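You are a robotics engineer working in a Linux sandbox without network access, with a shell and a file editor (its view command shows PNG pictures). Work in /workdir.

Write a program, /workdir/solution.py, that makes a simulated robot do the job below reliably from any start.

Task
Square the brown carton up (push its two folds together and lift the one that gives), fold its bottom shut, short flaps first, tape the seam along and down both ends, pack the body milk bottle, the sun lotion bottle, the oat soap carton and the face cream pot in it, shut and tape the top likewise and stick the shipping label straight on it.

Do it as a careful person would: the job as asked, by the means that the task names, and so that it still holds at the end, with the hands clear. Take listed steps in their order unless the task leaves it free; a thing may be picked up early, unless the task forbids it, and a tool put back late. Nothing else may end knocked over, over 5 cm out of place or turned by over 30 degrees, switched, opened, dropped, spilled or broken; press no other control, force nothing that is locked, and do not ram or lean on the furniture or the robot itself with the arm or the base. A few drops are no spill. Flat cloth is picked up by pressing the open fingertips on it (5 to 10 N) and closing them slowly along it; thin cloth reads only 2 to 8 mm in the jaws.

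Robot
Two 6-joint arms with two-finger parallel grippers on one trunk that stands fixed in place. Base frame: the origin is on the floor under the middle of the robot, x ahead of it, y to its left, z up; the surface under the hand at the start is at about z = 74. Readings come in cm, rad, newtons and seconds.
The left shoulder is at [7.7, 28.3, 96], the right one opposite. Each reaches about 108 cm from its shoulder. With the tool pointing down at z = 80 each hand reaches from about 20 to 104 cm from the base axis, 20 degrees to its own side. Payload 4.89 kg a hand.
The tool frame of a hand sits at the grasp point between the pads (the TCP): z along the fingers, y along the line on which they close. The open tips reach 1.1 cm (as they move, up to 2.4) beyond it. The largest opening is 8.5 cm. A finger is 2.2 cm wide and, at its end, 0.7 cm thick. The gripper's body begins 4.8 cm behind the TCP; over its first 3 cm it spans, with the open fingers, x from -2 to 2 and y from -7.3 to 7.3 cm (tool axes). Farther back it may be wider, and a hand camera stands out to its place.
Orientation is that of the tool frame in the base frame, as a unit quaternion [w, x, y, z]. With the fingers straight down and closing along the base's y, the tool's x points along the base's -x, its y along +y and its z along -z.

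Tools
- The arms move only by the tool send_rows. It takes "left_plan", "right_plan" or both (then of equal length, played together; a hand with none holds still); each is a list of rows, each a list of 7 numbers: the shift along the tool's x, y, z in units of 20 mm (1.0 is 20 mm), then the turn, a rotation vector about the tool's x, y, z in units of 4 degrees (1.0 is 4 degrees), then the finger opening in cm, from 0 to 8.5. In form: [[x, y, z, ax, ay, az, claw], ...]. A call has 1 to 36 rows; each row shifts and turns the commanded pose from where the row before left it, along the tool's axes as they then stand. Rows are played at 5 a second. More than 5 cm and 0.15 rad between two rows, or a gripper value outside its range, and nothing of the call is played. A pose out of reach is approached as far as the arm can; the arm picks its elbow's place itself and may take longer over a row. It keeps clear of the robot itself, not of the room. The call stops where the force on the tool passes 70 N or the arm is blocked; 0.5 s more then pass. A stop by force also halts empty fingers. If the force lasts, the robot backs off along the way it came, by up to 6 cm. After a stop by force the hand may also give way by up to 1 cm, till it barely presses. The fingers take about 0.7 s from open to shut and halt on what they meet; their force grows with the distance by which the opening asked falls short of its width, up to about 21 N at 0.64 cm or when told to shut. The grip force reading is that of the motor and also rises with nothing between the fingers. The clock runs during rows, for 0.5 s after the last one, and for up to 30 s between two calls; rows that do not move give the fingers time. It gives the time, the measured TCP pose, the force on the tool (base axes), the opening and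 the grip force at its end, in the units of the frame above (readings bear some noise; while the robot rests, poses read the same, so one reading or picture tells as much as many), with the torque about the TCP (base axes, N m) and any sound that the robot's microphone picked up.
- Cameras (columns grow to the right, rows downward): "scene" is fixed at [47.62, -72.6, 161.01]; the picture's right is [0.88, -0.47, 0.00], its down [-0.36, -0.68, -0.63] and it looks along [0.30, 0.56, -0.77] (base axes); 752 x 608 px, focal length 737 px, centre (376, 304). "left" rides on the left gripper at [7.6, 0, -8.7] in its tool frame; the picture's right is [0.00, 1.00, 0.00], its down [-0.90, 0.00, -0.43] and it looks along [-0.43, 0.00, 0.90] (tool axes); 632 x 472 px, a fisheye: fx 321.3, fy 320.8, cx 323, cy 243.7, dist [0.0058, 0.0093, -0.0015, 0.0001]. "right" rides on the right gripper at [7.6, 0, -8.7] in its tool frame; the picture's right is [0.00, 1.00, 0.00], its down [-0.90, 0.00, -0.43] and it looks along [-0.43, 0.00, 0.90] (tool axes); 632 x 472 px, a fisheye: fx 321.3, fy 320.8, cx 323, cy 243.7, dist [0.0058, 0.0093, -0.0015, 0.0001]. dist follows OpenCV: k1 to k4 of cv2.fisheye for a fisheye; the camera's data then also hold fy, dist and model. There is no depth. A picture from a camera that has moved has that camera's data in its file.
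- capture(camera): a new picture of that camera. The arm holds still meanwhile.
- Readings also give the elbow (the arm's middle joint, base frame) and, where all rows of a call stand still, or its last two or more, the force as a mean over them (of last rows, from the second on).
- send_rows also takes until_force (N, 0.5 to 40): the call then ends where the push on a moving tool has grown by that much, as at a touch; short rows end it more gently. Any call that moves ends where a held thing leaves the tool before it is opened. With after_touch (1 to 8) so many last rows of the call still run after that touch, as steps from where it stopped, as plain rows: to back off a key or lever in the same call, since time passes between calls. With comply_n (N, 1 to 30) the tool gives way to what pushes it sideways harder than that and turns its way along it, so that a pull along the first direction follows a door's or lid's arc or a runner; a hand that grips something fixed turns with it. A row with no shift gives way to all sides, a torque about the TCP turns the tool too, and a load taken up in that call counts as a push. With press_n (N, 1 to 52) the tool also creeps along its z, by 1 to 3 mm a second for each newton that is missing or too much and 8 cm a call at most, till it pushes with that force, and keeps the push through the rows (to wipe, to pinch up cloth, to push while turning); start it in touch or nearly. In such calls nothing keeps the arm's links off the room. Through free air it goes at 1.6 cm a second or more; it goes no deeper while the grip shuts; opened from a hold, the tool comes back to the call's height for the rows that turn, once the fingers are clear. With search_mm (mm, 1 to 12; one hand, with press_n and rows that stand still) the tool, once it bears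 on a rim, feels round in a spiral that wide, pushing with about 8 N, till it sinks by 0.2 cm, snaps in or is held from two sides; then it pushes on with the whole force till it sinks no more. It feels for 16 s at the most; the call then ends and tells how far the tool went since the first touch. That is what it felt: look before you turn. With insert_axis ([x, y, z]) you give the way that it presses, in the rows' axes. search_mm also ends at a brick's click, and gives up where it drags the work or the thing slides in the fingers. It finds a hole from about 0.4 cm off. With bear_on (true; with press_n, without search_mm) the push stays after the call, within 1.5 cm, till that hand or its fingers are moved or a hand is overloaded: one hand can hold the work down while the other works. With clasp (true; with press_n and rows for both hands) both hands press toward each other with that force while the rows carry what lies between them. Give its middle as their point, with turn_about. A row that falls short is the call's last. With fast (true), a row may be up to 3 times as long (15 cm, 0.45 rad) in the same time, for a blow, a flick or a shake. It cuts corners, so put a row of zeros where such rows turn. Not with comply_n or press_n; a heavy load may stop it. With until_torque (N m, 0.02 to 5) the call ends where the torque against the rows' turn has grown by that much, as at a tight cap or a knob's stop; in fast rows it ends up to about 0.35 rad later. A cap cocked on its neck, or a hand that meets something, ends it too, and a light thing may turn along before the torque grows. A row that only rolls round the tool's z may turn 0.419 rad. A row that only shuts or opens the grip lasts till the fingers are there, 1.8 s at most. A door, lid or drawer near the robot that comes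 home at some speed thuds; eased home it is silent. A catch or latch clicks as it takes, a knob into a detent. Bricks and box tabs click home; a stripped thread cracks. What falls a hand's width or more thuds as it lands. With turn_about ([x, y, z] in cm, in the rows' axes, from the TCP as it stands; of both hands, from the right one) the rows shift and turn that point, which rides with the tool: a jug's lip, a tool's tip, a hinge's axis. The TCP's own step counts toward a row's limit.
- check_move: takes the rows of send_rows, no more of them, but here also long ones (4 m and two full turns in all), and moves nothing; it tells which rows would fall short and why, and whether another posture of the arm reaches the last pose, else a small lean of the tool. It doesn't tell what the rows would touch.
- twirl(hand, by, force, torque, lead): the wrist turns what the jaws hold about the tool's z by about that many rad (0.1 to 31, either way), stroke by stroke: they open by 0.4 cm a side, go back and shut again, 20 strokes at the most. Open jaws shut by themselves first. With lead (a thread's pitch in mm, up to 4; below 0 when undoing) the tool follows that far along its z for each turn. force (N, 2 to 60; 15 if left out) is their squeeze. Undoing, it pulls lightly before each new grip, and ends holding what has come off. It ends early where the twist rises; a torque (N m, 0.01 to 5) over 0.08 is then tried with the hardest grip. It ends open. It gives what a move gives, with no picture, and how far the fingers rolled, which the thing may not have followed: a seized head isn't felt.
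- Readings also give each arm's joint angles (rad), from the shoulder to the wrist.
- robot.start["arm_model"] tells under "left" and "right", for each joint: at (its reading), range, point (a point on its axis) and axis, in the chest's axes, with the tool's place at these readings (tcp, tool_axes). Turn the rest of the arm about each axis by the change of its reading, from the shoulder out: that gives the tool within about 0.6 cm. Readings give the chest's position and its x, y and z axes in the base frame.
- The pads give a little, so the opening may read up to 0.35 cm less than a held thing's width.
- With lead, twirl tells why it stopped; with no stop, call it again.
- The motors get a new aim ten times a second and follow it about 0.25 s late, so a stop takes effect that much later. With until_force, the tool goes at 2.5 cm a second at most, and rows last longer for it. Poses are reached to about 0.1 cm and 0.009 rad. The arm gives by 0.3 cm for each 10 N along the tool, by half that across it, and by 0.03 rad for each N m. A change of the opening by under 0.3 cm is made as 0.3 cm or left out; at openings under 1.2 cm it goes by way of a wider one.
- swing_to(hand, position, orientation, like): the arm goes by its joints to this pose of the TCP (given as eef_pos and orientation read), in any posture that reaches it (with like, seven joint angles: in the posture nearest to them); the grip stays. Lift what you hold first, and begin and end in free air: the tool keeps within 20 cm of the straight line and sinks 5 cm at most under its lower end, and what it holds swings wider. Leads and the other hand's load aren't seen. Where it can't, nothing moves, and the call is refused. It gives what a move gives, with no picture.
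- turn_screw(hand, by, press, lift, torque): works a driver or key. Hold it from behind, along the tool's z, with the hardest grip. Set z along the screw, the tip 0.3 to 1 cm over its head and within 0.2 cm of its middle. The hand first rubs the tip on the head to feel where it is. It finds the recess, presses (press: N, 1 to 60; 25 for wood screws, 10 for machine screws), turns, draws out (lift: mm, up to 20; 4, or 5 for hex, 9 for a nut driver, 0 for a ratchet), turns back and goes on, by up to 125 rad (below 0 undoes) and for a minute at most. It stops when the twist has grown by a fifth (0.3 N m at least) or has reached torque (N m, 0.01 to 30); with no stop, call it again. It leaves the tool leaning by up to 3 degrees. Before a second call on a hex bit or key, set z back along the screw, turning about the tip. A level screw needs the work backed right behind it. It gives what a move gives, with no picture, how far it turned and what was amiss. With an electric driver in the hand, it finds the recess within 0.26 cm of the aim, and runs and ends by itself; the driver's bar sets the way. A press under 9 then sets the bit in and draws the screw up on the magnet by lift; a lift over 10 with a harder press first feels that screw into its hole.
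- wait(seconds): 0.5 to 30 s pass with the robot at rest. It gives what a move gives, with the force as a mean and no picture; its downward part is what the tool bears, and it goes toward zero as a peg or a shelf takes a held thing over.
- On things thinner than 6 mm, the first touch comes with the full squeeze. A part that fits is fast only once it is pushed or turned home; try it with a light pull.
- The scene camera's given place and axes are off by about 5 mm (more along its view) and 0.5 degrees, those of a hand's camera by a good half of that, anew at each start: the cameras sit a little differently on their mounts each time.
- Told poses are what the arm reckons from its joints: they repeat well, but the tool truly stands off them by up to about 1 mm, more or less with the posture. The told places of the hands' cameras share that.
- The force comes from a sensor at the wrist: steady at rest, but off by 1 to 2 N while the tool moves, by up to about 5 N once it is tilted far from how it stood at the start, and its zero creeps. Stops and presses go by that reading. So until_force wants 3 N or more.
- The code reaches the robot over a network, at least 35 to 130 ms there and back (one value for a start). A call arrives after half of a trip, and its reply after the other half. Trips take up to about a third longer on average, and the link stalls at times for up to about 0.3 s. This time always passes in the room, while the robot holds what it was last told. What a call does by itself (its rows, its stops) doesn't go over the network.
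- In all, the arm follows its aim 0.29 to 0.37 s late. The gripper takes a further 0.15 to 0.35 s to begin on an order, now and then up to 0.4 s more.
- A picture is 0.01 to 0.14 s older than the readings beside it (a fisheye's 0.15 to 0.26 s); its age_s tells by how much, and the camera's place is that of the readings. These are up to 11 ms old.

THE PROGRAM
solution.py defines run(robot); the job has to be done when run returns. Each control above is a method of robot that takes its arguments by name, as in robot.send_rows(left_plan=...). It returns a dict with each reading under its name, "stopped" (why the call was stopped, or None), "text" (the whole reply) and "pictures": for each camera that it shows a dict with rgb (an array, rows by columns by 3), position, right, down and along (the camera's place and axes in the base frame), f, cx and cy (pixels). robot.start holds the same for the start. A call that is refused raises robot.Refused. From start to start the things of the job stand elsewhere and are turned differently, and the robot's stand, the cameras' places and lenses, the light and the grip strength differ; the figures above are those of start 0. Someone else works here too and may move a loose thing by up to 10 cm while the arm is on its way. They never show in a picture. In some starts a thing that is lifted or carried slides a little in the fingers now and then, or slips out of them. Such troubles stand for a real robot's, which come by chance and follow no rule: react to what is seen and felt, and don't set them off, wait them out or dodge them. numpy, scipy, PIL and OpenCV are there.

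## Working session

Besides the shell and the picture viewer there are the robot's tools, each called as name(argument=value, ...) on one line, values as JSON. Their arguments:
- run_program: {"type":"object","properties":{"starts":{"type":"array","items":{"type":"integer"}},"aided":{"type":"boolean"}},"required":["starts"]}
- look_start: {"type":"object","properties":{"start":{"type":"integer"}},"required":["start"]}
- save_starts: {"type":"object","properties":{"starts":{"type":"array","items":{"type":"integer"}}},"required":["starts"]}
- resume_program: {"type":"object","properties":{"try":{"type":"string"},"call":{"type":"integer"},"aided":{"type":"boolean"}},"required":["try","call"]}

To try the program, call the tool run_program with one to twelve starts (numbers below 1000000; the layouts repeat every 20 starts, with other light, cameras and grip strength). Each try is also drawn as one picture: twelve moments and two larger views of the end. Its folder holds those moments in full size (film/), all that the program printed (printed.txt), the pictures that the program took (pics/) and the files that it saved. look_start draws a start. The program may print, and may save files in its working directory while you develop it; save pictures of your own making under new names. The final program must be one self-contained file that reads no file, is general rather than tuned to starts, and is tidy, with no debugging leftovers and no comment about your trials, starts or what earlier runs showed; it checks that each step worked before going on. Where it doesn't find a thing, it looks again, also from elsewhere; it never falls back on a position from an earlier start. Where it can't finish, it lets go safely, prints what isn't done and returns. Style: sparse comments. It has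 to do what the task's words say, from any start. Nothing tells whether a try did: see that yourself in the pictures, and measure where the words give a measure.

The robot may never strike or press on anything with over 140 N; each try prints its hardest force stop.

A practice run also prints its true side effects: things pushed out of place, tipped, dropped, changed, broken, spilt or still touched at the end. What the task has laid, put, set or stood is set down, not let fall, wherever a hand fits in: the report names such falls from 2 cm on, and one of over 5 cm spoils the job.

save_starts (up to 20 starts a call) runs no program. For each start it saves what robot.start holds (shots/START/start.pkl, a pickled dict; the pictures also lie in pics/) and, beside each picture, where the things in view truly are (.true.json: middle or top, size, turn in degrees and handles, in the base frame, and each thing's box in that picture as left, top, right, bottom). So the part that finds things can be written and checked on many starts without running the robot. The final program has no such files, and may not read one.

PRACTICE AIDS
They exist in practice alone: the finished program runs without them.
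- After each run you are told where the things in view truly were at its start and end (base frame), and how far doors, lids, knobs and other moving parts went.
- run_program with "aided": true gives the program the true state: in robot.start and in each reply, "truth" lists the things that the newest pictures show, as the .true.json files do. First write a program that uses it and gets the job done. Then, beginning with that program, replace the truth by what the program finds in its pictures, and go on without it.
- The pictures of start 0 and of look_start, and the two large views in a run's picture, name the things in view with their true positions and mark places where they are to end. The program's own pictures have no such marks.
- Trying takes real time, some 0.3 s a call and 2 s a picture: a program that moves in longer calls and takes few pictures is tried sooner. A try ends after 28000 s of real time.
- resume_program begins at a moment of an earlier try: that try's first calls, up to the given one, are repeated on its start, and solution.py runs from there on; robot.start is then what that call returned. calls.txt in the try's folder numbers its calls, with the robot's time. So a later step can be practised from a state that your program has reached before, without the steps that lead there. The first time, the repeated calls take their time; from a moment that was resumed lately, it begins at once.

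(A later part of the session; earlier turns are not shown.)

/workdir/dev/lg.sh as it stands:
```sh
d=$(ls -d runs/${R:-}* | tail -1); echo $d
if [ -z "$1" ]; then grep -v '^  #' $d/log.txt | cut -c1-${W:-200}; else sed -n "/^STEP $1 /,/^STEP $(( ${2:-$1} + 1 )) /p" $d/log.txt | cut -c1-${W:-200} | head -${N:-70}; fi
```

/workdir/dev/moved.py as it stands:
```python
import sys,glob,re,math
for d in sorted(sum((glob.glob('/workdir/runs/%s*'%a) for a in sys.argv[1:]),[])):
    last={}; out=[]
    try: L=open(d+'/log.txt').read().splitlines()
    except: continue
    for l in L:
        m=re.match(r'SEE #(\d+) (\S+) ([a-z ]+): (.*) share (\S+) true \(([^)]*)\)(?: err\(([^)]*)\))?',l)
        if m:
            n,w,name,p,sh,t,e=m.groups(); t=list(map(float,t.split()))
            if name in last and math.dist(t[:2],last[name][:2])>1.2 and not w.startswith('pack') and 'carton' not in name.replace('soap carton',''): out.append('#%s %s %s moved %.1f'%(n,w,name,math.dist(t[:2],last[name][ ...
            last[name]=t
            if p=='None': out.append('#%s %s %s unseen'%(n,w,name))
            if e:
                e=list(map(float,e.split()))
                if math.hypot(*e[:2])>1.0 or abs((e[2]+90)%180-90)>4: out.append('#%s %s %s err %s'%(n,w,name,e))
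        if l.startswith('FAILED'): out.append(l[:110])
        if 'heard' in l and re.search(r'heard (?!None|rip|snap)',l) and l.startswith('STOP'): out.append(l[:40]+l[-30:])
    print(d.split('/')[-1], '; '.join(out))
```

run_program(starts=[16,5,21,22,24,26], aided=true)

```text
start 16: the program ran to its end; ended at 911 s after 436 calls; force stops 0; side effects: none; picture: runs/041_start16/film.png
truly, at the start (base frame, cm): brown carton middle [58.9, 8.6, 74.2], turned -12.0 degrees; body milk bottle middle [50.2, 44.4, 75.7], turned -1.0 degrees; brown carton inside top [57.9, 4.2, 81.8], turned -12.0 degrees; sun lotion bottle middle [58.6, 44.3, 75.7], turned -1.0 degrees; oat soap carton middle [49.9, 30.4, 75.9], turned -1.0 degrees; face cream pot middle [58.3, 30.2, 76.4], turned -1.0 degrees; shipping label middle [56.8, -47.2, 81.5], turned -120.0 degrees; yellow kit tray middle [54.3, 37.8, 74.9], turned -1.0 degrees; red tape gun middle [67.2, -24.4, 76.9], turned -22.0 degrees; brown carton back bottom flap middle [71.6, -3.3, 75.1], turned to 0.0 degrees (shut 90.0, open 0.0); brown carton front bottom flap middle [57.0, -0.1, 74.2], turned to 0.0 degrees (shut 90.0, open 0.0); brown carton left bottom flap middle [53.6, 1.0, 74.8], turned to 0.0 degrees (shut 90.0, open 0.0); brown carton right bottom flap middle [75.1, -3.7, 74.4], turned to -0.0 degrees (shut 90.0, open 0.0); brown carton back wall middle [73.5, 5.4, 75.1], turned to 178.0 degrees (shut 90.0, open 0.0); brown carton left wall middle [55.4, 9.3, 74.8], turned to 2.0 degrees (shut 90.0, open 0.0); brown carton left top flap middle [57.2, 17.6, 74.8], turned to 0.0 degrees (shut 90.0, open 0.0)
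truly, at the end (base frame, cm): brown carton middle [60.6, -7.6, 79.2], turned 160.0 degrees; shipping label middle [62.1, -3.2, 84.5], turned -111.0 degrees; brown carton back top flap middle [64.0, 3.5, 84.3], turned to 90.2 degrees (shut 90.0, open 0.0); brown carton front top flap middle [61.9, -4.0, 84.3], turned to 90.2 degrees (shut 90.0, open 0.0); brown carton left top flap middle [69.8, -2.9, 83.9], turned to 89.9 degrees (shut 90.0, open 0.0); brown carton right top flap middle [56.1, 2.4, 83.9], turned to 90.2 degrees (shut 90.0, open 0.0); red tape gun middle [67.6, -24.1, 76.9], turned -23.0 degrees; brown carton back wall middle [65.3, 7.1, 79.2], turned to 92.3 degrees (shut 90.0, open 0.0); brown carton left wall middle [73.5, -4.0, 79.2], turned to 87.7 degrees (shut 90.0, open 0.0)
truly, parts that move: brown carton back bottom flap turns from 90 (shut) to 0 (open) degrees: 0 at the start, 0 to 90.4 on the way, 90 at the end; brown carton front bottom flap turns from 90 (shut) to 0 (open) degrees: 0 at the start, 0 to 90.4 on the way, 90 at the end; brown carton left bottom flap turns from 90 (shut) to 0 (open) degrees: 0 at the start, -0.7 to 152.8 on the way, 89.7 at the end; brown carton right bottom flap turns from 90 (shut) to 0 (open) degrees: -0 at the start, -0.9 to 150.6 on the way, 89.7 at the end; brown carton back wall turns from 90 (shut) to 0 (open) degrees: 178 at the start, 45.5 to 178 on the way, 92.3 at the end; brown carton left wall turns from 90 (shut) to 0 (open) degrees: 2 at the start, 2 to 134.5 on the way, 87.7 at the end; brown carton left top flap turns from 90 (shut) to 0 (open) degrees: 0 at the start, 0 to 147.6 on the way, 89.9 at the end; brown carton back top flap turns from 90 (shut) to 0 (open) degrees: 0 at the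 start, -106.9 to 90.3 on the way, 90.2 at the end
The carton is packed, taped and labelled.

start 5: the program ran to its end; ended at 814 s after 401 calls; force stops 0; side effects: none; picture: runs/041_start5/film.png
truly, at the start (base frame, cm): body milk bottle middle [62.4, 37.9, 75.7], turned 120.0 degrees; brown carton inside top [60.0, 14.7, 81.8], turned -110.0 degrees; sun lotion bottle middle [58.2, 45.1, 75.7], turned 120.0 degrees; oat soap carton middle [74.6, 44.9, 75.9], turned 120.0 degrees; face cream pot middle [70.4, 52.1, 76.4], turned 120.0 degrees; shipping label middle [63.2, -39.1, 81.5], turned -115.0 degrees; brown carton right wall middle [57.8, -4.2, 74.4], turned to 2.0 degrees (shut 90.0, open 0.0); brown carton back wall middle [59.0, -0.9, 75.1], turned to 178.0 degrees (shut 90.0, open 0.0); brown carton right bottom flap middle [49.8, -1.2, 74.4], turned to -0.0 degrees (shut 90.0, open 0.0); brown carton right top flap middle [65.7, -7.1, 74.4], turned to -0.0 degrees (shut 90.0, open 0.0); brown carton back bottom flap middle [50.6, 2.2, 75.1], turned to 0.0 degrees (shut 90.0, open 0.0); brown carton back top flap middle [67.3, -3.9, 75.1], turned to 0.0 degrees (shut 90.0, open 0.0); red tape gun middle [69.0, -21.5, 76.9], turned 3.0 degrees; yellow kit tray middle [66.0, 44.8, 74.9], turned 120.0 degrees; brown carton front bottom flap middle [55.9, 16.3, 74.2], turned to 0.0 degrees (shut 90.0, open 0.0); brown carton front top flap middle [72.5, 10.1, 74.2], turned to 0.0 degrees (shut 90.0, open 0.0)
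truly, at the end (base frame, cm): brown carton middle [58.7, -7.0, 79.2], turned 161.0 degrees; body milk bottle middle [53.7, 2.3, 76.0], turned 160.0 degrees; oat soap carton middle [60.1, -1.8, 75.8], turned 162.0 degrees; face cream pot middle [60.0, -2.1, 79.3], turned 122.0 degrees; shipping label middle [63.2, -39.1, 81.5], turned -115.0 degrees; brown carton back top flap middle [62.2, 5.1, 86.9], turned to 47.6 degrees (shut 90.0, open 0.0); brown carton front top flap middle [59.7, -4.3, 86.9], turned to 47.6 degrees (shut 90.0, open 0.0); brown carton left top flap middle [67.8, -2.1, 84.0], turned to 89.0 degrees (shut 90.0, open 0.0); brown carton right top flap middle [54.0, 2.9, 84.0], turned to 88.6 degrees (shut 90.0, open 0.0); brown carton left wall middle [71.5, -3.2, 79.2], turned to 87.5 degrees (shut 90.0, open 0.0); brown carton back wall middle [63.1, 7.8, 79.2], turned to 92.5 degrees (shut 90.0, open 0.0); red tape gun middle [53.7, -11.7, 78.9], turned -31.0 degrees
truly, parts that move: brown carton right wall turns from 90 (shut) to 0 (open) degrees: 2 at the start, 2 to 135 on the way, 87.5 at the end; brown carton back wall turns from 90 (shut) to 0 (open) degrees: 178 at the start, 45 to 178 on the way, 92.5 at the end; brown carton right bottom flap turns from 90 (shut) to 0 (open) degrees: -0 at the start, -0.3 to 149.5 on the way, 89.7 at the end; brown carton right top flap turns from 90 (shut) to 0 (open) degrees: -0 at the start, -0 to 145.7 on the way, 88.6 at the end; brown carton back bottom flap turns from 90 (shut) to 0 (open) degrees: 0 at the start, 0 to 90.3 on the way, 90 at the end; brown carton back top flap turns from 90 (shut) to 0 (open) degrees: 0 at the start, -105.5 to 90.3 on the way, 47.6 at the end; brown carton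 front bottom flap turns from 90 (shut) to 0 (open) degrees: 0 at the start, 0 to 90.3 on the way, 90 at the end; brown carton front top flap turns from 90 (shut) to 0 (open) degrees: 0 at the start, -105.5 to 90.3 on the way, 47.6 at the end
Trying again: the thing slipped out of the fingers
Trying again: I can't find the tape gun
Trying again: I can't find the tape gun
Stopped because I can't find the tape gun. Not done: tape the top; stick the label on.

start 21: the program ran to its end; ended at 842 s after 403 calls; force stops 0; side effects: none; picture: runs/041_start21/film.png
truly, at the start (base frame, cm): brown carton middle [62.9, 5.1, 74.2], turned -64.0 degrees; body milk bottle middle [71.4, 31.4, 75.7], turned 138.0 degrees; brown carton inside top [58.9, 3.1, 81.8], turned -64.0 degrees; sun lotion bottle middle [65.2, 37.0, 75.7], turned 138.0 degrees; oat soap carton middle [80.8, 41.8, 75.9], turned 138.0 degrees; face cream pot middle [74.6, 47.4, 76.4], turned 138.0 degrees; shipping label middle [60.9, -48.5, 81.5], turned -78.0 degrees; yellow kit tray middle [72.7, 39.0, 74.9], turned 138.0 degrees; brown carton back bottom flap middle [61.4, -12.3, 75.1], turned to 0.0 degrees (shut 90.0, open 0.0); brown carton right bottom flap middle [63.3, -15.3, 74.4], turned to -0.0 degrees (shut 90.0, open 0.0); red tape gun middle [66.0, -30.6, 76.9], turned 10.0 degrees; brown carton back wall middle [69.4, -8.4, 75.1], turned to 178.0 degrees (shut 90.0, open 0.0); brown carton front bottom flap middle [54.9, 1.2, 74.2], turned to 0.0 degrees (shut 90.0, open 0.0); brown carton right wall middle [71.0, -11.6, 74.4], turned to 2.0 degrees (shut 90.0, open 0.0); brown carton left bottom flap middle [53.7, 4.5, 74.8], turned to 0.0 degrees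 (shut 90.0, open 0.0); brown carton left wall middle [61.4, 8.2, 74.8], turned to 2.0 degrees (shut 90.0, open 0.0)
truly, at the end (base frame, cm): brown carton middle [57.2, -6.9, 79.2], turned 160.0 degrees; shipping label middle [58.7, -2.7, 84.5], turned -111.0 degrees; brown carton back top flap middle [60.5, 4.2, 84.3], turned to 90.3 degrees (shut 90.0, open 0.0); brown carton left top flap middle [66.4, -2.1, 83.9], turned to 90.0 degrees (shut 90.0, open 0.0); brown carton front top flap middle [58.5, -3.3, 84.3], turned to 90.3 degrees (shut 90.0, open 0.0); brown carton back wall middle [61.7, 7.8, 79.2], turned to 92.5 degrees (shut 90.0, open 0.0); red tape gun middle [65.9, -30.3, 76.9], turned 11.0 degrees; brown carton right top flap middle [52.6, 3.1, 83.9], turned to 90.0 degrees (shut 90.0, open 0.0); brown carton left wall middle [70.0, -3.2, 79.2], turned to 87.5 degrees (shut 90.0, open 0.0)
truly, parts that move: brown carton back bottom flap turns from 90 (shut) to 0 (open) degrees: 0 at the start, 0 to 90.3 on the way, 90 at the end; brown carton right bottom flap turns from 90 (shut) to 0 (open) degrees: -0 at the start, -0.5 to 150.7 on the way, 89.7 at the end; brown carton back wall turns from 90 (shut) to 0 (open) degrees: 178 at the start, 45 to 178 on the way, 92.5 at the end; brown carton front bottom flap turns from 90 (shut) to 0 (open) degrees: 0 at the start, 0 to 90.3 on the way, 90 at the end; brown carton right wall turns from 90 (shut) to 0 (open) degrees: 2 at the start, 2 to 135 on the way, 87.5 at the end; brown carton left bottom flap turns from 90 (shut) to 0 (open) degrees: 0 at the start, -0.4 to 148.8 on the way, 89.7 at the end; brown carton left wall turns from 90 (shut) to 0 (open) degrees: 2 at the start, 2 to 135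 on the way, 87.5 at the end; brown carton left top flap turns from 90 (shut) to 0 (open) degrees: 0 at the start, 0 to 147.3 on the way, 90 at the end
The carton is packed, taped and labelled.

start 22: the program ran to its end; ended at 895 s after 415 calls; force stops 0; side effects: none; picture: runs/041_start22/film.png
truly, at the start (base frame, cm): brown carton middle [57.5, 10.9, 74.2], turned -75.0 degrees; body milk bottle middle [67.9, 41.9, 75.7], turned -153.0 degrees; brown carton inside top [53.2, 9.7, 81.8], turned -75.0 degrees; sun lotion bottle middle [60.4, 38.2, 75.7], turned -153.0 degrees; oat soap carton middle [61.6, 54.5, 75.9], turned -153.0 degrees; face cream pot middle [54.1, 50.7, 76.4], turned -153.0 degrees; shipping label middle [55.0, -43.9, 81.5], turned -92.0 degrees; brown carton back bottom flap middle [52.7, -5.9, 75.1], turned to 0.0 degrees (shut 90.0, open 0.0); brown carton back wall middle [61.3, -3.6, 75.1], turned to 178.0 degrees (shut 90.0, open 0.0); brown carton right bottom flap middle [54.0, -9.2, 74.4], turned to -0.0 degrees (shut 90.0, open 0.0); brown carton back top flap middle [69.9, -1.3, 75.1], turned to 0.0 degrees (shut 90.0, open 0.0); brown carton front bottom flap middle [48.9, 8.6, 74.2], turned to 0.0 degrees (shut 90.0, open 0.0); brown carton right top flap middle [70.4, -4.8, 74.4], turned to -0.0 degrees (shut 90.0, open 0.0); brown carton left bottom flap middle [48.4, 12.1, 74.8], turned to 0.0 degrees (shut 90.0, open 0.0); brown carton left wall middle [56.6, 14.3, 74.8], turned to 2.0 degrees (shut 90.0, open 0.0); yellow kit tray middle [61.2, 45.9, 74.9], turned -153.0 degrees
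truly, at the end (base frame, cm): brown carton middle [58.8, -7.7, 79.2], turned 159.0 degrees; shipping label middle [60.5, -3.4, 84.5], turned -112.0 degrees; brown carton back top flap middle [62.3, 3.3, 84.3], turned to 90.2 degrees (shut 90.0, open 0.0); brown carton front top flap middle [60.2, -4.1, 84.3], turned to 90.3 degrees (shut 90.0, open 0.0); brown carton left top flap middle [68.1, -3.1, 83.9], turned to 90.0 degrees (shut 90.0, open 0.0); brown carton right top flap middle [54.4, 2.4, 83.9], turned to 90.0 degrees (shut 90.0, open 0.0); brown carton back wall middle [63.7, 6.9, 79.2], turned to 92.5 degrees (shut 90.0, open 0.0); red tape gun middle [57.1, -24.8, 76.9], turned 11.0 degrees; brown carton left wall middle [71.7, -4.3, 79.2], turned to 87.5 degrees (shut 90.0, open 0.0)
truly, parts that move: brown carton back bottom flap turns from 90 (shut) to 0 (open) degrees: 0 at the start, 0 to 90.4 on the way, 90 at the end; brown carton back wall turns from 90 (shut) to 0 (open) degrees: 178 at the start, 45.2 to 178 on the way, 92.5 at the end; brown carton right bottom flap turns from 90 (shut) to 0 (open) degrees: -0 at the start, -0.4 to 149.7 on the way, 89.7 at the end; brown carton back top flap turns from 90 (shut) to 0 (open) degrees: 0 at the start, -105.6 to 90.3 on the way, 90.2 at the end; brown carton front bottom flap turns from 90 (shut) to 0 (open) degrees: 0 at the start, 0 to 90.3 on the way, 90 at the end; brown carton right top flap turns from 90 (shut) to 0 (open) degrees: -0 at the start, -0 to 147.9 on the way, 90 at the end; brown carton left bottom flap turns from 90 (shut) to 0 (open) degrees: 0 at the start, -0.2 to 149 on the way, 89.7 at the end; brown carton left wall turns from 90 (shut) to 0 (open) degrees: 2 at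 the start, 2 to 134.8 on the way, 87.5 at the end
The carton is packed, taped and labelled.

start 24: the program ran to its end; ended at 842 s after 408 calls; force stops 0; side effects: none; picture: runs/041_start24/film.png
truly, at the start (base frame, cm): brown carton middle [62.6, 7.0, 74.2], turned -94.0 degrees; body milk bottle middle [72.1, 38.3, 75.7], turned -167.0 degrees; brown carton inside top [58.1, 7.4, 81.8], turned -94.0 degrees; sun lotion bottle middle [63.9, 36.4, 75.7], turned -167.0 degrees; oat soap carton middle [69.0, 52.0, 75.9], turned -167.0 degrees; face cream pot middle [60.8, 50.1, 76.4], turned -167.0 degrees; shipping label middle [60.1, -43.4, 81.5], turned -86.0 degrees; yellow kit tray middle [66.5, 43.8, 74.9], turned -167.0 degrees; brown carton back bottom flap middle [52.6, -7.3, 75.1], turned to 0.0 degrees (shut 90.0, open 0.0); brown carton back wall middle [61.4, -7.9, 75.1], turned to 178.0 degrees (shut 90.0, open 0.0); brown carton right bottom flap middle [52.7, -10.8, 74.4], turned to -0.0 degrees (shut 90.0, open 0.0); brown carton right wall middle [61.2, -11.5, 74.4], turned to 2.0 degrees (shut 90.0, open 0.0); brown carton back top flap middle [70.3, -8.6, 75.1], turned to 0.0 degrees (shut 90.0, open 0.0); brown carton right top flap middle [69.6, -12.1, 74.4], turned to -0.0 degrees (shut 90.0, open 0.0); brown carton front bottom flap middle [53.7, 7.7, 74.2], turned to 0.0 degrees (shut 90.0, open 0.0); brown carton left bottom flap middle [54.4, 11.2, 74.8], turned to 0.0 degrees (shut 90.0, open 0.0)
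truly, at the end (base frame, cm): brown carton middle [58.2, -6.7, 79.2], turned 161.0 degrees; shipping label middle [59.8, -2.1, 84.5], turned -109.0 degrees; brown carton back top flap middle [61.4, 4.4, 84.3], turned to 90.2 degrees (shut 90.0, open 0.0); brown carton left top flap middle [67.3, -1.9, 83.9], turned to 90.0 degrees (shut 90.0, open 0.0); brown carton front top flap middle [59.4, -3.1, 84.3], turned to 90.3 degrees (shut 90.0, open 0.0); brown carton back wall middle [62.6, 8.0, 79.2], turned to 92.5 degrees (shut 90.0, open 0.0); brown carton right top flap middle [53.5, 3.3, 83.9], turned to 90.0 degrees (shut 90.0, open 0.0); red tape gun middle [69.0, -27.0, 76.9], turned 5.0 degrees; brown carton left wall middle [71.0, -3.0, 79.2], turned to 87.5 degrees (shut 90.0, open 0.0)
truly, parts that move: brown carton back bottom flap turns from 90 (shut) to 0 (open) degrees: 0 at the start, 0 to 90.4 on the way, 90 at the end; brown carton back wall turns from 90 (shut) to 0 (open) degrees: 178 at the start, 45 to 178 on the way, 92.5 at the end; brown carton right bottom flap turns from 90 (shut) to 0 (open) degrees: -0 at the start, -0.5 to 149.8 on the way, 89.7 at the end; brown carton right wall turns from 90 (shut) to 0 (open) degrees: 2 at the start, 2 to 135 on the way, 87.5 at the end; brown carton back top flap turns from 90 (shut) to 0 (open) degrees: 0 at the start, -106.8 to 90.3 on the way, 90.2 at the end; brown carton right top flap turns from 90 (shut) to 0 (open) degrees: -0 at the start, -0 to 147.6 on the way, 90 at the end; brown carton front bottom flap turns from 90 (shut) to 0 (open) degrees: 0 at the start, 0 to 90.4 on the way, 90 at the end; brown carton left bottom flap turns from 90 (shut) to 0 (open) degrees: 0 at the start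, 0 to 151 on the way, 89.7 at the end
The carton is packed, taped and labelled.

start 26: the program ran to its end; ended at 873 s after 409 calls; force stops 0; side effects: none; picture: runs/041_start26/film.png
truly, at the start (base frame, cm): brown carton middle [65.6, 1.6, 74.2], turned -116.0 degrees; body milk bottle middle [67.1, 38.4, 75.7], turned -2.0 degrees; brown carton inside top [61.6, 3.6, 81.8], turned -116.0 degrees; sun lotion bottle middle [75.5, 38.1, 75.7], turned -2.0 degrees; oat soap carton middle [66.7, 24.3, 75.9], turned -2.0 degrees; face cream pot middle [75.1, 24.1, 76.4], turned -2.0 degrees; shipping label middle [62.3, -50.9, 81.5], turned -83.0 degrees; red tape gun middle [67.5, -32.5, 76.9], turned 14.0 degrees; brown carton back top flap middle [66.9, -15.8, 75.1], turned to 0.0 degrees (shut 90.0, open 0.0); brown carton back wall middle [58.9, -11.8, 75.1], turned to 178.0 degrees (shut 90.0, open 0.0); yellow kit tray middle [71.1, 31.7, 74.9], turned -2.0 degrees; brown carton left bottom flap middle [59.5, 8.5, 74.8], turned to 0.0 degrees (shut 90.0, open 0.0); brown carton back bottom flap middle [51.0, -7.9, 75.1], turned to 0.0 degrees (shut 90.0, open 0.0); brown carton front bottom flap middle [57.6, 5.5, 74.2], turned to 0.0 degrees (shut 90.0, open 0.0); label feeder middle [64.8, -50.6, 77.7], turned -83.0 degrees; brown carton front top flap middle [73.5, -2.3, 74.2], turned to 0.0 degrees (shut 90.0, open 0.0)
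truly, at the end (base frame, cm): brown carton middle [57.1, -6.9, 79.2], turned 160.0 degrees; shipping label middle [58.6, -2.6, 84.5], turned -111.0 degrees; brown carton left top flap middle [66.3, -2.3, 83.9], turned to 89.9 degrees (shut 90.0, open 0.0); brown carton back top flap middle [60.5, 4.1, 84.3], turned to 90.2 degrees (shut 90.0, open 0.0); brown carton front top flap middle [58.4, -3.3, 84.3], turned to 90.2 degrees (shut 90.0, open 0.0); red tape gun middle [67.4, -32.6, 76.9], turned 15.0 degrees; brown carton back wall middle [61.8, 7.7, 79.2], turned to 92.5 degrees (shut 90.0, open 0.0); brown carton left wall middle [69.9, -3.5, 79.2], turned to 87.5 degrees (shut 90.0, open 0.0); brown carton right top flap middle [52.6, 3.1, 83.9], turned to 89.9 degrees (shut 90.0, open 0.0); yellow kit tray middle [71.1, 31.7, 74.9], turned -2.0 degrees
truly, parts that move: brown carton back top flap turns from 90 (shut) to 0 (open) degrees: 0 at the start, -105.2 to 90.3 on the way, 90.2 at the end; brown carton back wall turns from 90 (shut) to 0 (open) degrees: 178 at the start, 45 to 178 on the way, 92.5 at the end; brown carton left bottom flap turns from 90 (shut) to 0 (open) degrees: 0 at the start, -0.1 to 151.1 on the way, 89.7 at the end; brown carton back bottom flap turns from 90 (shut) to 0 (open) degrees: 0 at the start, 0 to 90.3 on the way, 90 at the end; brown carton front bottom flap turns from 90 (shut) to 0 (open) degrees: 0 at the start, 0 to 90.3 on the way, 90 at the end; brown carton front top flap turns from 90 (shut) to 0 (open) degrees: 0 at the start, -106.6 to 90.3 on the way, 90.2 at the end; brown carton left wall turns from 90 (shut) to 0 (open) degrees: 2 at the start, 2 to 135 on the way, 87.5 at the end; brown carton left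 top flap turns from 90 (shut) to 0 (open) degrees: 0 at the start, 0 to 146.7 on the way, 89.9 at the end
The carton is packed, taped and labelled.
```

```bash
cd /workdir; python3 dev/moved.py 041 | cut -c1-400; n=$(grep -n "FAILED\|slipped" runs/041_start5/log.txt | head -1 | cut -d: -f1); R=041_start5 W=250 N=36 dev/lg.sh 16 | sed 's/C([^)]*)//; s/Fb90 Bb90//; s/mid([^)]*)//' | cut -c1-170 | tail -29; grep -E "GUN|take_gun:39[0-9]" runs/041_start5/log.txt | head -12 | cut -c1-100
```

```text
041_start16 
041_start21 
041_start22 #4 search:99 tape gun unseen; #8 search:99 tape gun unseen
041_start24 
041_start26 
041_start5 #332 find:111 tape gun moved 17.2; #332 find:111 tape gun unseen; #337 search:99 tape gun unseen; #345 search:99 tape gun unseen; #358 find:111 tape gun unseen; #363 search:99 tape gun unseen; #371 search:99 tape gun unseen; #384 find:111 tape gun unseen; #389 search:99 tape gun unseen; #397 search:99 tape gun unseen
  #313 689s take_gun:392 wait l(53.2 3.0 86.2) F(-1.0 -1.9 14.2) g7.2 160/90   Rb90 Ft90 Bt90 Lt90 Rt90 
SEE #314 take_gun:392 tape gun: (72.4 -19.7 6.8) share 0.85 true (72.4 -20.5 4.0) err(0.05 0.76 2.76) (0.1s)
  #315 693s take_gun:395 r(63.3 -23.3 76.8) F(-0.4 0.1 0.8) g5.0 160/90   Rb90 Ft90 Bt90 Lt90 Rt90 
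  #316 695s take_gun:397 r(63.3 -23.3 76.9) F(-0.9 0.0 1.2) g2.2 160/90   Rb90 Ft90 Bt90 Lt90 Rt90 
  #317 696s take_gun:397 wait l(53.2 3.0 86.2) F(-1.0 -1.9 14.3) g7.2 160/90   Rb90 Ft90 Bt90 Lt90 Rt90 
STOP #318 700s take_gun:398 of 15 rows: stopped in row 15 (right hand): the held thing left the tool; the commanded pose is now the measured one heard None
  #319 701s take_gun:398 wait l(53.2 3.0 86.5) F(-3.2 -0.5 8.5) g7.2 161/90   Rb90 Ft87 Bt87 Lt90 Rt90 
  #319 701s take_gun:398 r(63.2 -23.2 98.1) F(-0.3 -0.5 0.1) g0.0 161/90   Rb90 Ft87 Bt87 Lt90 Rt90 
  #320 703s let_go:70 l(53.2 3.0 86.8) F(-1.4 -0.6 7.9) g8.7 161/90   Rb90 Ft75 Bt75 Lt89 Rt89 
  #321 706s let_go:72 l(52.4 3.4 105.7) F(-2.0 -0.5 1.0) g8.5 161/90  W88 Rb90 Ft48 Bt48 Lt89 Rt89 
  #322 707s let_go:70 r(63.2 -23.2 98.1) F(-0.2 -0.5 0.2) g1.5 161/90  W88 Rb90 Ft48 Bt48 Lt89 Rt89 
  #323 709s let_go:72 r(62.2 -23.3 106.0) F(-0.5 0.0 0.4) g1.5 161/90   Rb90 Ft48 Bt48 Lt89 Rt89 
  #324 713s see_carton:128 l(65.1 10.5 108.4) F(-0.9 -1.1 1.4) g8.5 r(57.6 -10.2 108.7) F(0.0 -0.2 0.4) g8.5 161/90  W88  Ft48 Bt48 Lt89 Rt89 
  #325 714s see_carton:130 wait  161/90  W88  Ft48 Bt48 Lt89 Rt89 
FIT #327 see_carton:137 (60.90 0.31 161.34 90.40 90.04 52.17 47.53) share 0.85 | 161/90  W88  Ft48 Bt48 Lt89 Rt89 (0.2s)
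FIT #327 see_carton:137 (60.90 0.31 161.34 90.40 90.04 52.17 47.53) share 0.85 | 161/90  W88  Ft48 Bt48 Lt89 Rt89 (0.2s)
  #328 719s tape:489 l(52.9 3.1 92.4) F(-2.2 -0.8 1.3) g8.5 r(66.8 -20.6 101.0) F(-0.4 0.0 -0.1) g8.5 161/90   Rb90 Ft48 Bt48 Lt89 Rt89 
  #329 722s tape:491 l(52.8 3.1 86.2) F(-2.6 -0.5 16.0) g7.2 161/90   Rb90 Ft90 Bt90 Lt90 Rt90 
  #330 724s find:110 r(66.8 -20.6 101.0) F(-0.1 -0.4 0.0) g8.5 161/90   Rb90 Ft90 Bt90 Lt90 Rt90 
  #331 725s find:111 wait l(52.7 3.1 86.2) F(-2.4 -0.7 15.9) g7.2 161/90   Rb90 Ft90 Bt90 Lt90 Rt90 
SEE #332 find:111 tape gun: None share 0.55 true (57.0 -12.9 -31.0)  (0.0s)
STOP #333 726s overview:89 of 15 rows: stopped in row 4 (left hand): the held thing left the tool; the commanded pose is now the measured one heard None
  #334 730s overview:89 l(67.9 22.0 118.0) F(-0.8 -0.8 0.7) g8.5 r(68.0 -22.0 118.0) F(0.0 0.2 -0.6) g8.5 161/90  W88 Ft48 Bt48 Lt89 Rt89 
  #335 731s overview:91 wait  161/90  W88 Ft48 Bt48 Lt89 Rt89 
SEE #337 search:99 tape gun: None share 0.55 true (57.0 -12.9 -31.0)  (0.2s)
  #338 734s overview:89 l(58.0 38.0 118.1) F(-0.4 -0.9 0.5) g8.5 r(58.1 -38.1 118.0) F(0.4 0.2 -0.8) g8.5 161/90  
  #339 735s overview:91 wait  161/90  
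SEE #341 search:99 tape gun: None share 0.55 true None  (0.2s)
  #342 738s overview:89 l(72.0 13.0 117.9) F(-1.1 -0.3 0.8) g8.5 r(72.1 -13.0 118.1) F(0.0 0.0 -0.3) g8.5 161/90  W88 Ft48 Bt48 Lt89 Rt89 
  #99 243s take_gun:391 r(63.1 -23.4 83.9) F(-0.5 0.0 1.3) g8.5 C(56.0 -7.1 86.6)-20/90 mid(59.00 0.
  #100 244s take_gun:392 wait l(51.1 2.9 93.7) F(0.4 -0.8 14.6) g7.2 C(56.0 -7.1 86.6)-20/90 mid(59.
SEE #101 take_gun:392 tape gun: (72.5 -20.3 5.0) share 0.86 true (72.4 -20.6 3.0) err(0.18 0.32 1.95
  #102 247s take_gun:395 r(63.0 -23.5 76.9) F(0.1 -0.6 0.8) g5.0 C(56.0 -7.1 86.6)-20/90 mid(59.00 0
  #103 249s take_gun:397 r(63.0 -23.5 76.9) F(0.1 -0.8 1.1) g2.2 C(56.0 -7.1 86.6)-20/90 mid(59.00 0
  #104 250s take_gun:397 wait l(51.1 2.9 93.7) F(0.3 -0.8 14.6) g7.2 C(56.0 -7.1 86.6)-20/90 mid(59.
  #105 255s take_gun:398 r(63.1 -23.5 105.5) F(-0.4 -0.3 -4.1) g2.2 C(56.0 -7.1 86.6)-20/90 mid(59.0
GUN true sag 10.0 grip (-20.36 3.46 -0.26)
  #312 688s take_gun:391 r(63.2 -23.3 84.0) F(-0.4 0.0 0.8) g8.5 C(58.9 -7.2 79.2)160/90 mid(61.25 0
  #313 689s take_gun:392 wait l(53.2 3.0 86.2) F(-1.0 -1.9 14.2) g7.2 C(58.9 -7.2 79.2)160/90 mid(61
SEE #314 take_gun:392 tape gun: (72.4 -19.7 6.8) share 0.85 true (72.4 -20.5 4.0) err(0.05 0.76 2.76
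  #315 693s take_gun:395 r(63.3 -23.3 76.8) F(-0.4 0.1 0.8) g5.0 C(58.9 -7.2 79.2)160/90 mid(61.25 0
```

View /workdir/runs/041_start5/film.png

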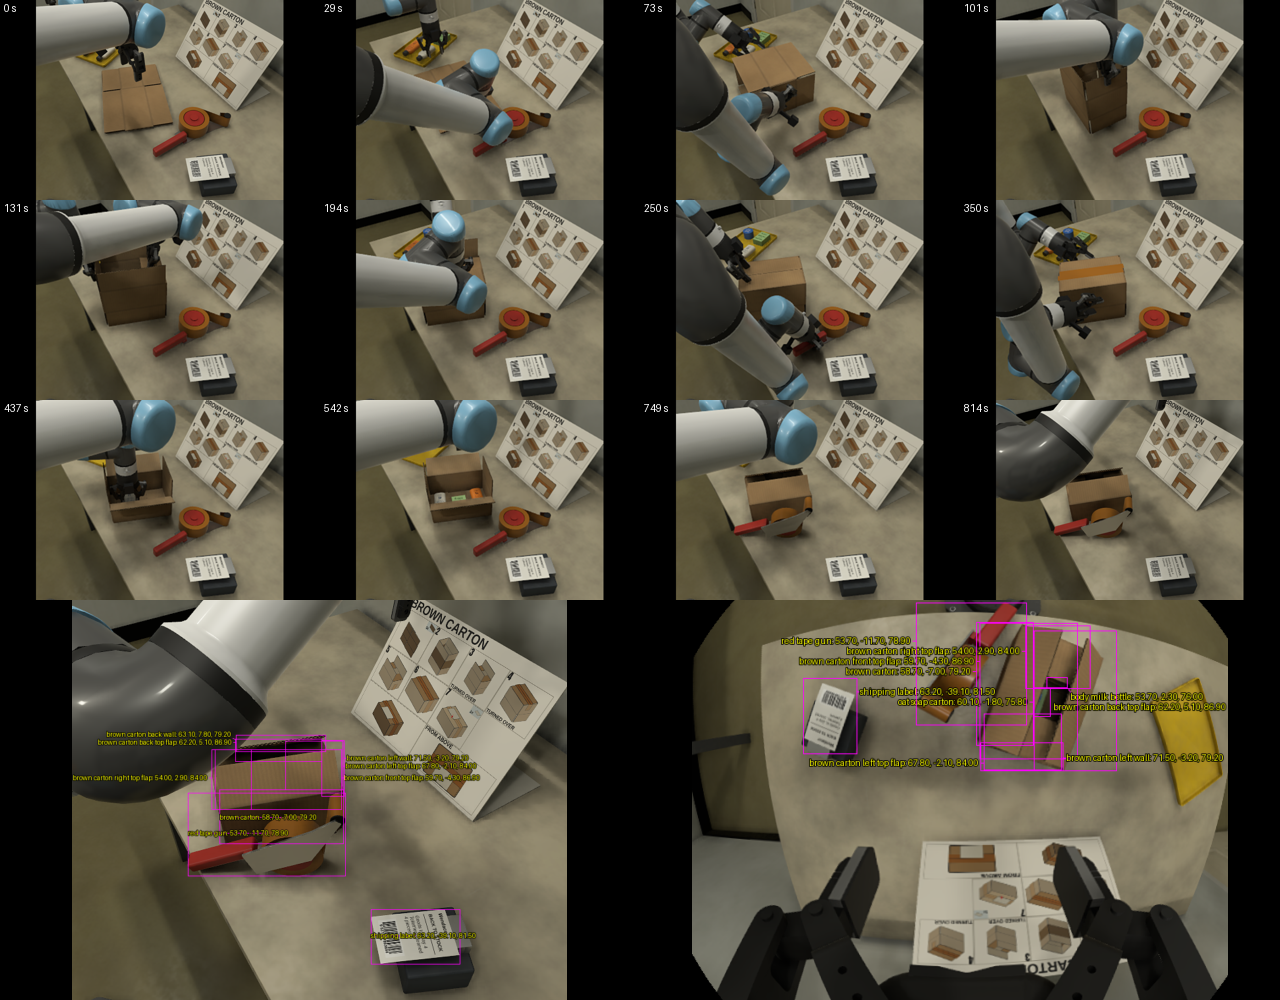

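```bash
cd /workdir && wc -l src/*.py && cat dev/build.sh && ls runs | tail -20
```

```text
   84 src/a_head.py
  219 src/b_see.py
  174 src/c_arms.py
   60 src/d_plan.py
  634 src/e_job.py
 1171 total
#!/bin/bash
# usage: build.sh final | dev [stop_after [try step]]
cd /workdir
if [ "$1" = final ]; then cat src/*.py | grep -v '# DEV' > solution.py; exit; fi
n=$(cat src/[a-d]*.py | wc -l)
cat src/*.py dev/probe.py | sed "s/JOB_OFFSET/$n/" > solution.py
[ -n "$2" ] && [ "$2" != - ] && sed -i "s/^STOP_AFTER = None/STOP_AFTER = $2/" solution.py
if [ -n "$3" ]; then d=$(ls -d runs/$3* | head -1); echo "RESUME = '$(cat $d/state_$(printf %02d $4).txt)'" >> solution.py; echo $d; grep "^STEP $4 " $d/log.txt; fi
python3 -c "import ast;ast.parse(open('solution.py').read())"
038_start0
038_start10
038_start11
038_start16
039_start0
039_start10
039_start11
039_start16
040_start0
040_start14
040_start16
040_start17
040_start5
040_start7
041_start16
041_start21
041_start22
041_start24
041_start26
041_start5
```

```bash
cd /workdir && cat src/a_head.py src/c_arms.py
```

```text
"""Sets up a flat carton, tapes its bottom, packs it, tapes its top and labels it.

Lengths are in cm and angles in degrees. A pose on the table is (x, y, yaw).
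"""
import collections
import contextlib
import functools
import itertools
import math
import re

import cv2
import numpy as np
from scipy import ndimage, optimize, sparse
from scipy.sparse import csgraph
from scipy.spatial.transform import Rotation

X, Y, Z = np.eye(3)
HANDS = ("left", "right")
TABLE = 74.0
WIDE = 8.5


class Failed(Exception):
    """A step that cannot be finished."""


def expect(condition, complaint):
    if not condition:
        raise Failed(complaint)


def vec(*parts):
    return np.array(parts, float)


def norm(v):
    return float(np.linalg.norm(v))


def unit(v):
    return np.asarray(v, float) / norm(v)


def sind(angle):
    return math.sin(math.radians(angle))


def cosd(angle):
    return math.cos(math.radians(angle))


def wrap(angle, period=360.0):
    return (angle + period / 2) % period - period / 2


def heading(yaw):
    return vec(cosd(yaw), sind(yaw), 0)


def bearing(v):
    return math.degrees(math.atan2(v[1], v[0]))


def spot(pose, height=0.0):
    return vec(pose[0], pose[1], TABLE + height)


def turn(axis, angle):
    x, y, z = unit(axis)
    K = np.array([[0, -z, y], [z, 0, -x], [-y, x, 0]])
    return np.eye(3) + sind(angle) * K + (1 - cosd(angle)) * K @ K


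def placed(points, pose):
    """Points of a thing, measured from its spot on the table, in the base frame."""
    return np.asarray(points, float) @ turn(Z, pose[2]).T + spot(pose)


def frame(z, x):
    """Tool axes with the fingers along z and the camera's side toward x."""
    z = unit(z)
    y = unit(np.cross(z, x))
    return np.column_stack([np.cross(y, z), y, z])


# ---- Moving. A hand's pose is (position, tool axes, opening); None keeps a part as it is.

def down(yaw=0.0):
    """Fingers straight down; at yaw 0 the camera is on the robot's side."""
    return frame(-Z, -heading(yaw))


def leaning(out, lean):
    """The camera is on the side `out`, and the wrist leans that way."""
    return frame(-Z * cosd(lean) - out * sind(lean), out)


def tips_at(point, axes, gap, x=0.0, y=0.0):
    """The pose that brings a place on the fingertips' end plane to the point."""
    reach = np.interp(gap, [0, 2, 4, 6, 7.5, 8.5], [2.45, 2.42, 2.22, 1.87, 1.47, 1.12])
    return point - axes @ vec(x, y, reach), axes, gap


def touching(point, normal, axes, gap):
    """The pose in which the fingertips just touch a surface at the point."""
    return tips_at(point + normal * (1.1 * abs(normal @ axes[:, 0]) + (gap / 2 + 0.7) * abs(normal @ axes[:, 1])),
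                   axes, gap)


def shifted(pose, by):
    return pose[0] + by, pose[1], pose[2]


def opened(pose, gap):
    return pose[0], pose[1], gap


def rotvec(start, end):
    return Rotation.from_matrix(start.T @ end).as_rotvec()


def halfway(hand, start, end):
    """Tool axes midway, going round the way that the wrist's range allows."""
    middle = -45 if hand == "left" else 45
    spin = wrap(bearing(-end[:, 0]) - middle) - wrap(bearing(-start[:, 0]) - middle)
    return turn(Z, spin / 2) @ start @ Rotation.from_rotvec(rotvec(start, turn(Z, -spin) @ end) / 2).as_matrix()


class Arms:
    """Both arms with their cameras, moved by poses in the base frame."""

    def __init__(self, robot):
        self.robot, self.state = robot, robot.start
        self.aim = {hand: (*self.measured(hand), WIDE) for hand in HANDS}
        self.holding, self.mount, self.white = set(), {}, {}

    def read(self, hand, what):
        return np.array(self.state[f"{hand}_{what}"], float)

    def measured(self, hand):
        w, x, y, z = self.read(hand, "orientation")
        return self.read(hand, "eef_pos"), Rotation.from_quat([x, y, z, w]).as_matrix()

    def force(self, hand):
        return self.read(hand, "mean force" if f"{hand}_mean force" in self.state else "contact_force")

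    def calibrate(self):
        for hand in HANDS:
            view = View(self.state["pictures"][hand])
            self.white[hand], self.mount[hand] = view.white, mount_error(view, *self.measured(hand))
        return [self.view(hand, self.state) for hand in HANDS]

    def view(self, hand, reply):
        return View(reply["pictures"][hand], self.measured(hand)[1] @ self.mount[hand], self.white[hand])

    def look(self, *hands):
        self.wait()
        for hand in hands:
            if norm(self.force(hand)) < 6:
                self.settle(hand)
        return [self.view(hand, self.robot.capture(camera=hand)) for hand in hands]

    def wait(self, seconds=0.5):
        self.state = self.robot.wait(seconds=seconds)

    def settle(self, hand, pressing=False):
        """Takes the aim from the readings; a hand that presses stands short of its aim."""
        position, axes = self.measured(hand)
        force = self.force(hand)
        self.aim[hand] = (position - force / 25 * (pressing and norm(force) > 6), axes, self.aim[hand][2])

    def split(self, paths, step):
        """Per hand the poses, one to a row, that lead along its path. A hand that holds something stays shut."""
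        poses = {hand: [self.aim[hand]] for hand in paths}
        for goals in zip(*paths.values()):
            legs = {}
            for hand, goal in zip(paths, goals):
                start = poses[hand][-1]
                position, axes, gap = (old if new is None else new for old, new in zip(start, goal))
                legs[hand] = (start, position - start[0], rotvec(start[1], axes), gap * (hand not in self.holding))
            count = max(1, *(math.ceil(max(norm(way) / step, norm(spin) / 0.12) - 1e-3)
                             for _, way, spin, _ in legs.values()))
            for hand, (start, way, spin, gap) in legs.items():
                poses[hand] += [(start[0] + way * t, start[1] @ Rotation.from_rotvec(spin * t).as_matrix(), gap)
                                for t in np.arange(1, count + 1) / count]
        return {hand: poses[hand][1:] for hand in paths}

    def move(self, paths, step=3.0, **options):
        """Takes each hand along its poses, in step with the other. False if a touch ended the move early."""
        for _ in range(12):
            poses = self.split(paths, step)
            total = len(next(iter(poses.values())))
            count = math.ceil(total / math.ceil(total / 36))
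            plans = {f"{hand}_plan": [[*map(float, a[1].T @ (b[0] - a[0]) / 2),
                                       *map(float, np.degrees(rotvec(a[1], b[1])) / 4), float(b[2])]
                                      for a, b in zip([self.aim[hand], *poses[hand]], poses[hand][:count])]
                     for hand in poses}
            self.state = self.robot.send_rows(**plans, **options)
            stop = self.state["stopped"] or ""
            row = re.search(r"row (\d+)", stop)
            count = min(count, int(row.group(1))) if row else count
            for hand in poses:
                self.aim[hand] = poses[hand][count - 1]
                if any(key.startswith(f"{hand} hand out of reach") for key in self.state):
                    self.settle(hand)
            if "left the tool" in stop:
                # The end of a mere press is told so too. Either way both hands have gone slack.
                poses = {hand: poses.get(hand, [self.aim[hand]] * total) for hand in HANDS}
                count -= 1
                for hand in HANDS:
                    self.settle(hand)
                for hand in list(self.holding):
                    self.check_hold(hand)
            elif stop:
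                for hand in poses:
                    self.settle(hand, pressing=True)
                expect("as much as was asked" in stop, stop)
                return False
            if count == total:
                return True
            paths = {hand: poses[hand][count:] for hand in poses}
        raise Failed("the arm keeps stopping")

    def one(self, hand, *poses, **options):
        return self.move({hand: poses}, **options)

    def both(self, *pairs, **options):
        return self.move(dict(zip(HANDS, zip(*pairs))), **options)

    def travel(self, height, **goals):
        """Up to that height over the table at least, across, and down to the goals."""
        paths = {}
        for hand, goal in goals.items():
            start = self.aim[hand]
            first, last = (pose[0] + Z * max(0.0, TABLE + height - pose[0][2]) for pose in (start, goal))
            paths[hand] = [(first, None, None), ((first + last) / 2, halfway(hand, start[1], goal[1]), goal[2]),
                           (last, goal[1], None), goal]
        self.move(paths, step=4.0)

    def grip(self, hand, gap):
        self.one(hand, (None, None, gap), (None, None, gap))

    def grasp(self, hand, width):
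        self.grip(hand, 0.0)
        self.wait()
        expect(abs(self.read(hand, "finger_gap") - width) < 0.6, "the fingers closed on something else, or on nothing")
        self.holding.add(hand)

    def check_hold(self, hand):
        self.wait()
        if self.read(hand, "finger_gap") < 1.0:
            self.holding.discard(hand)
            raise Failed("the thing slipped out of the fingers")

    def release(self, hand, gap):
        self.holding.discard(hand)
        self.grip(hand, gap)
```

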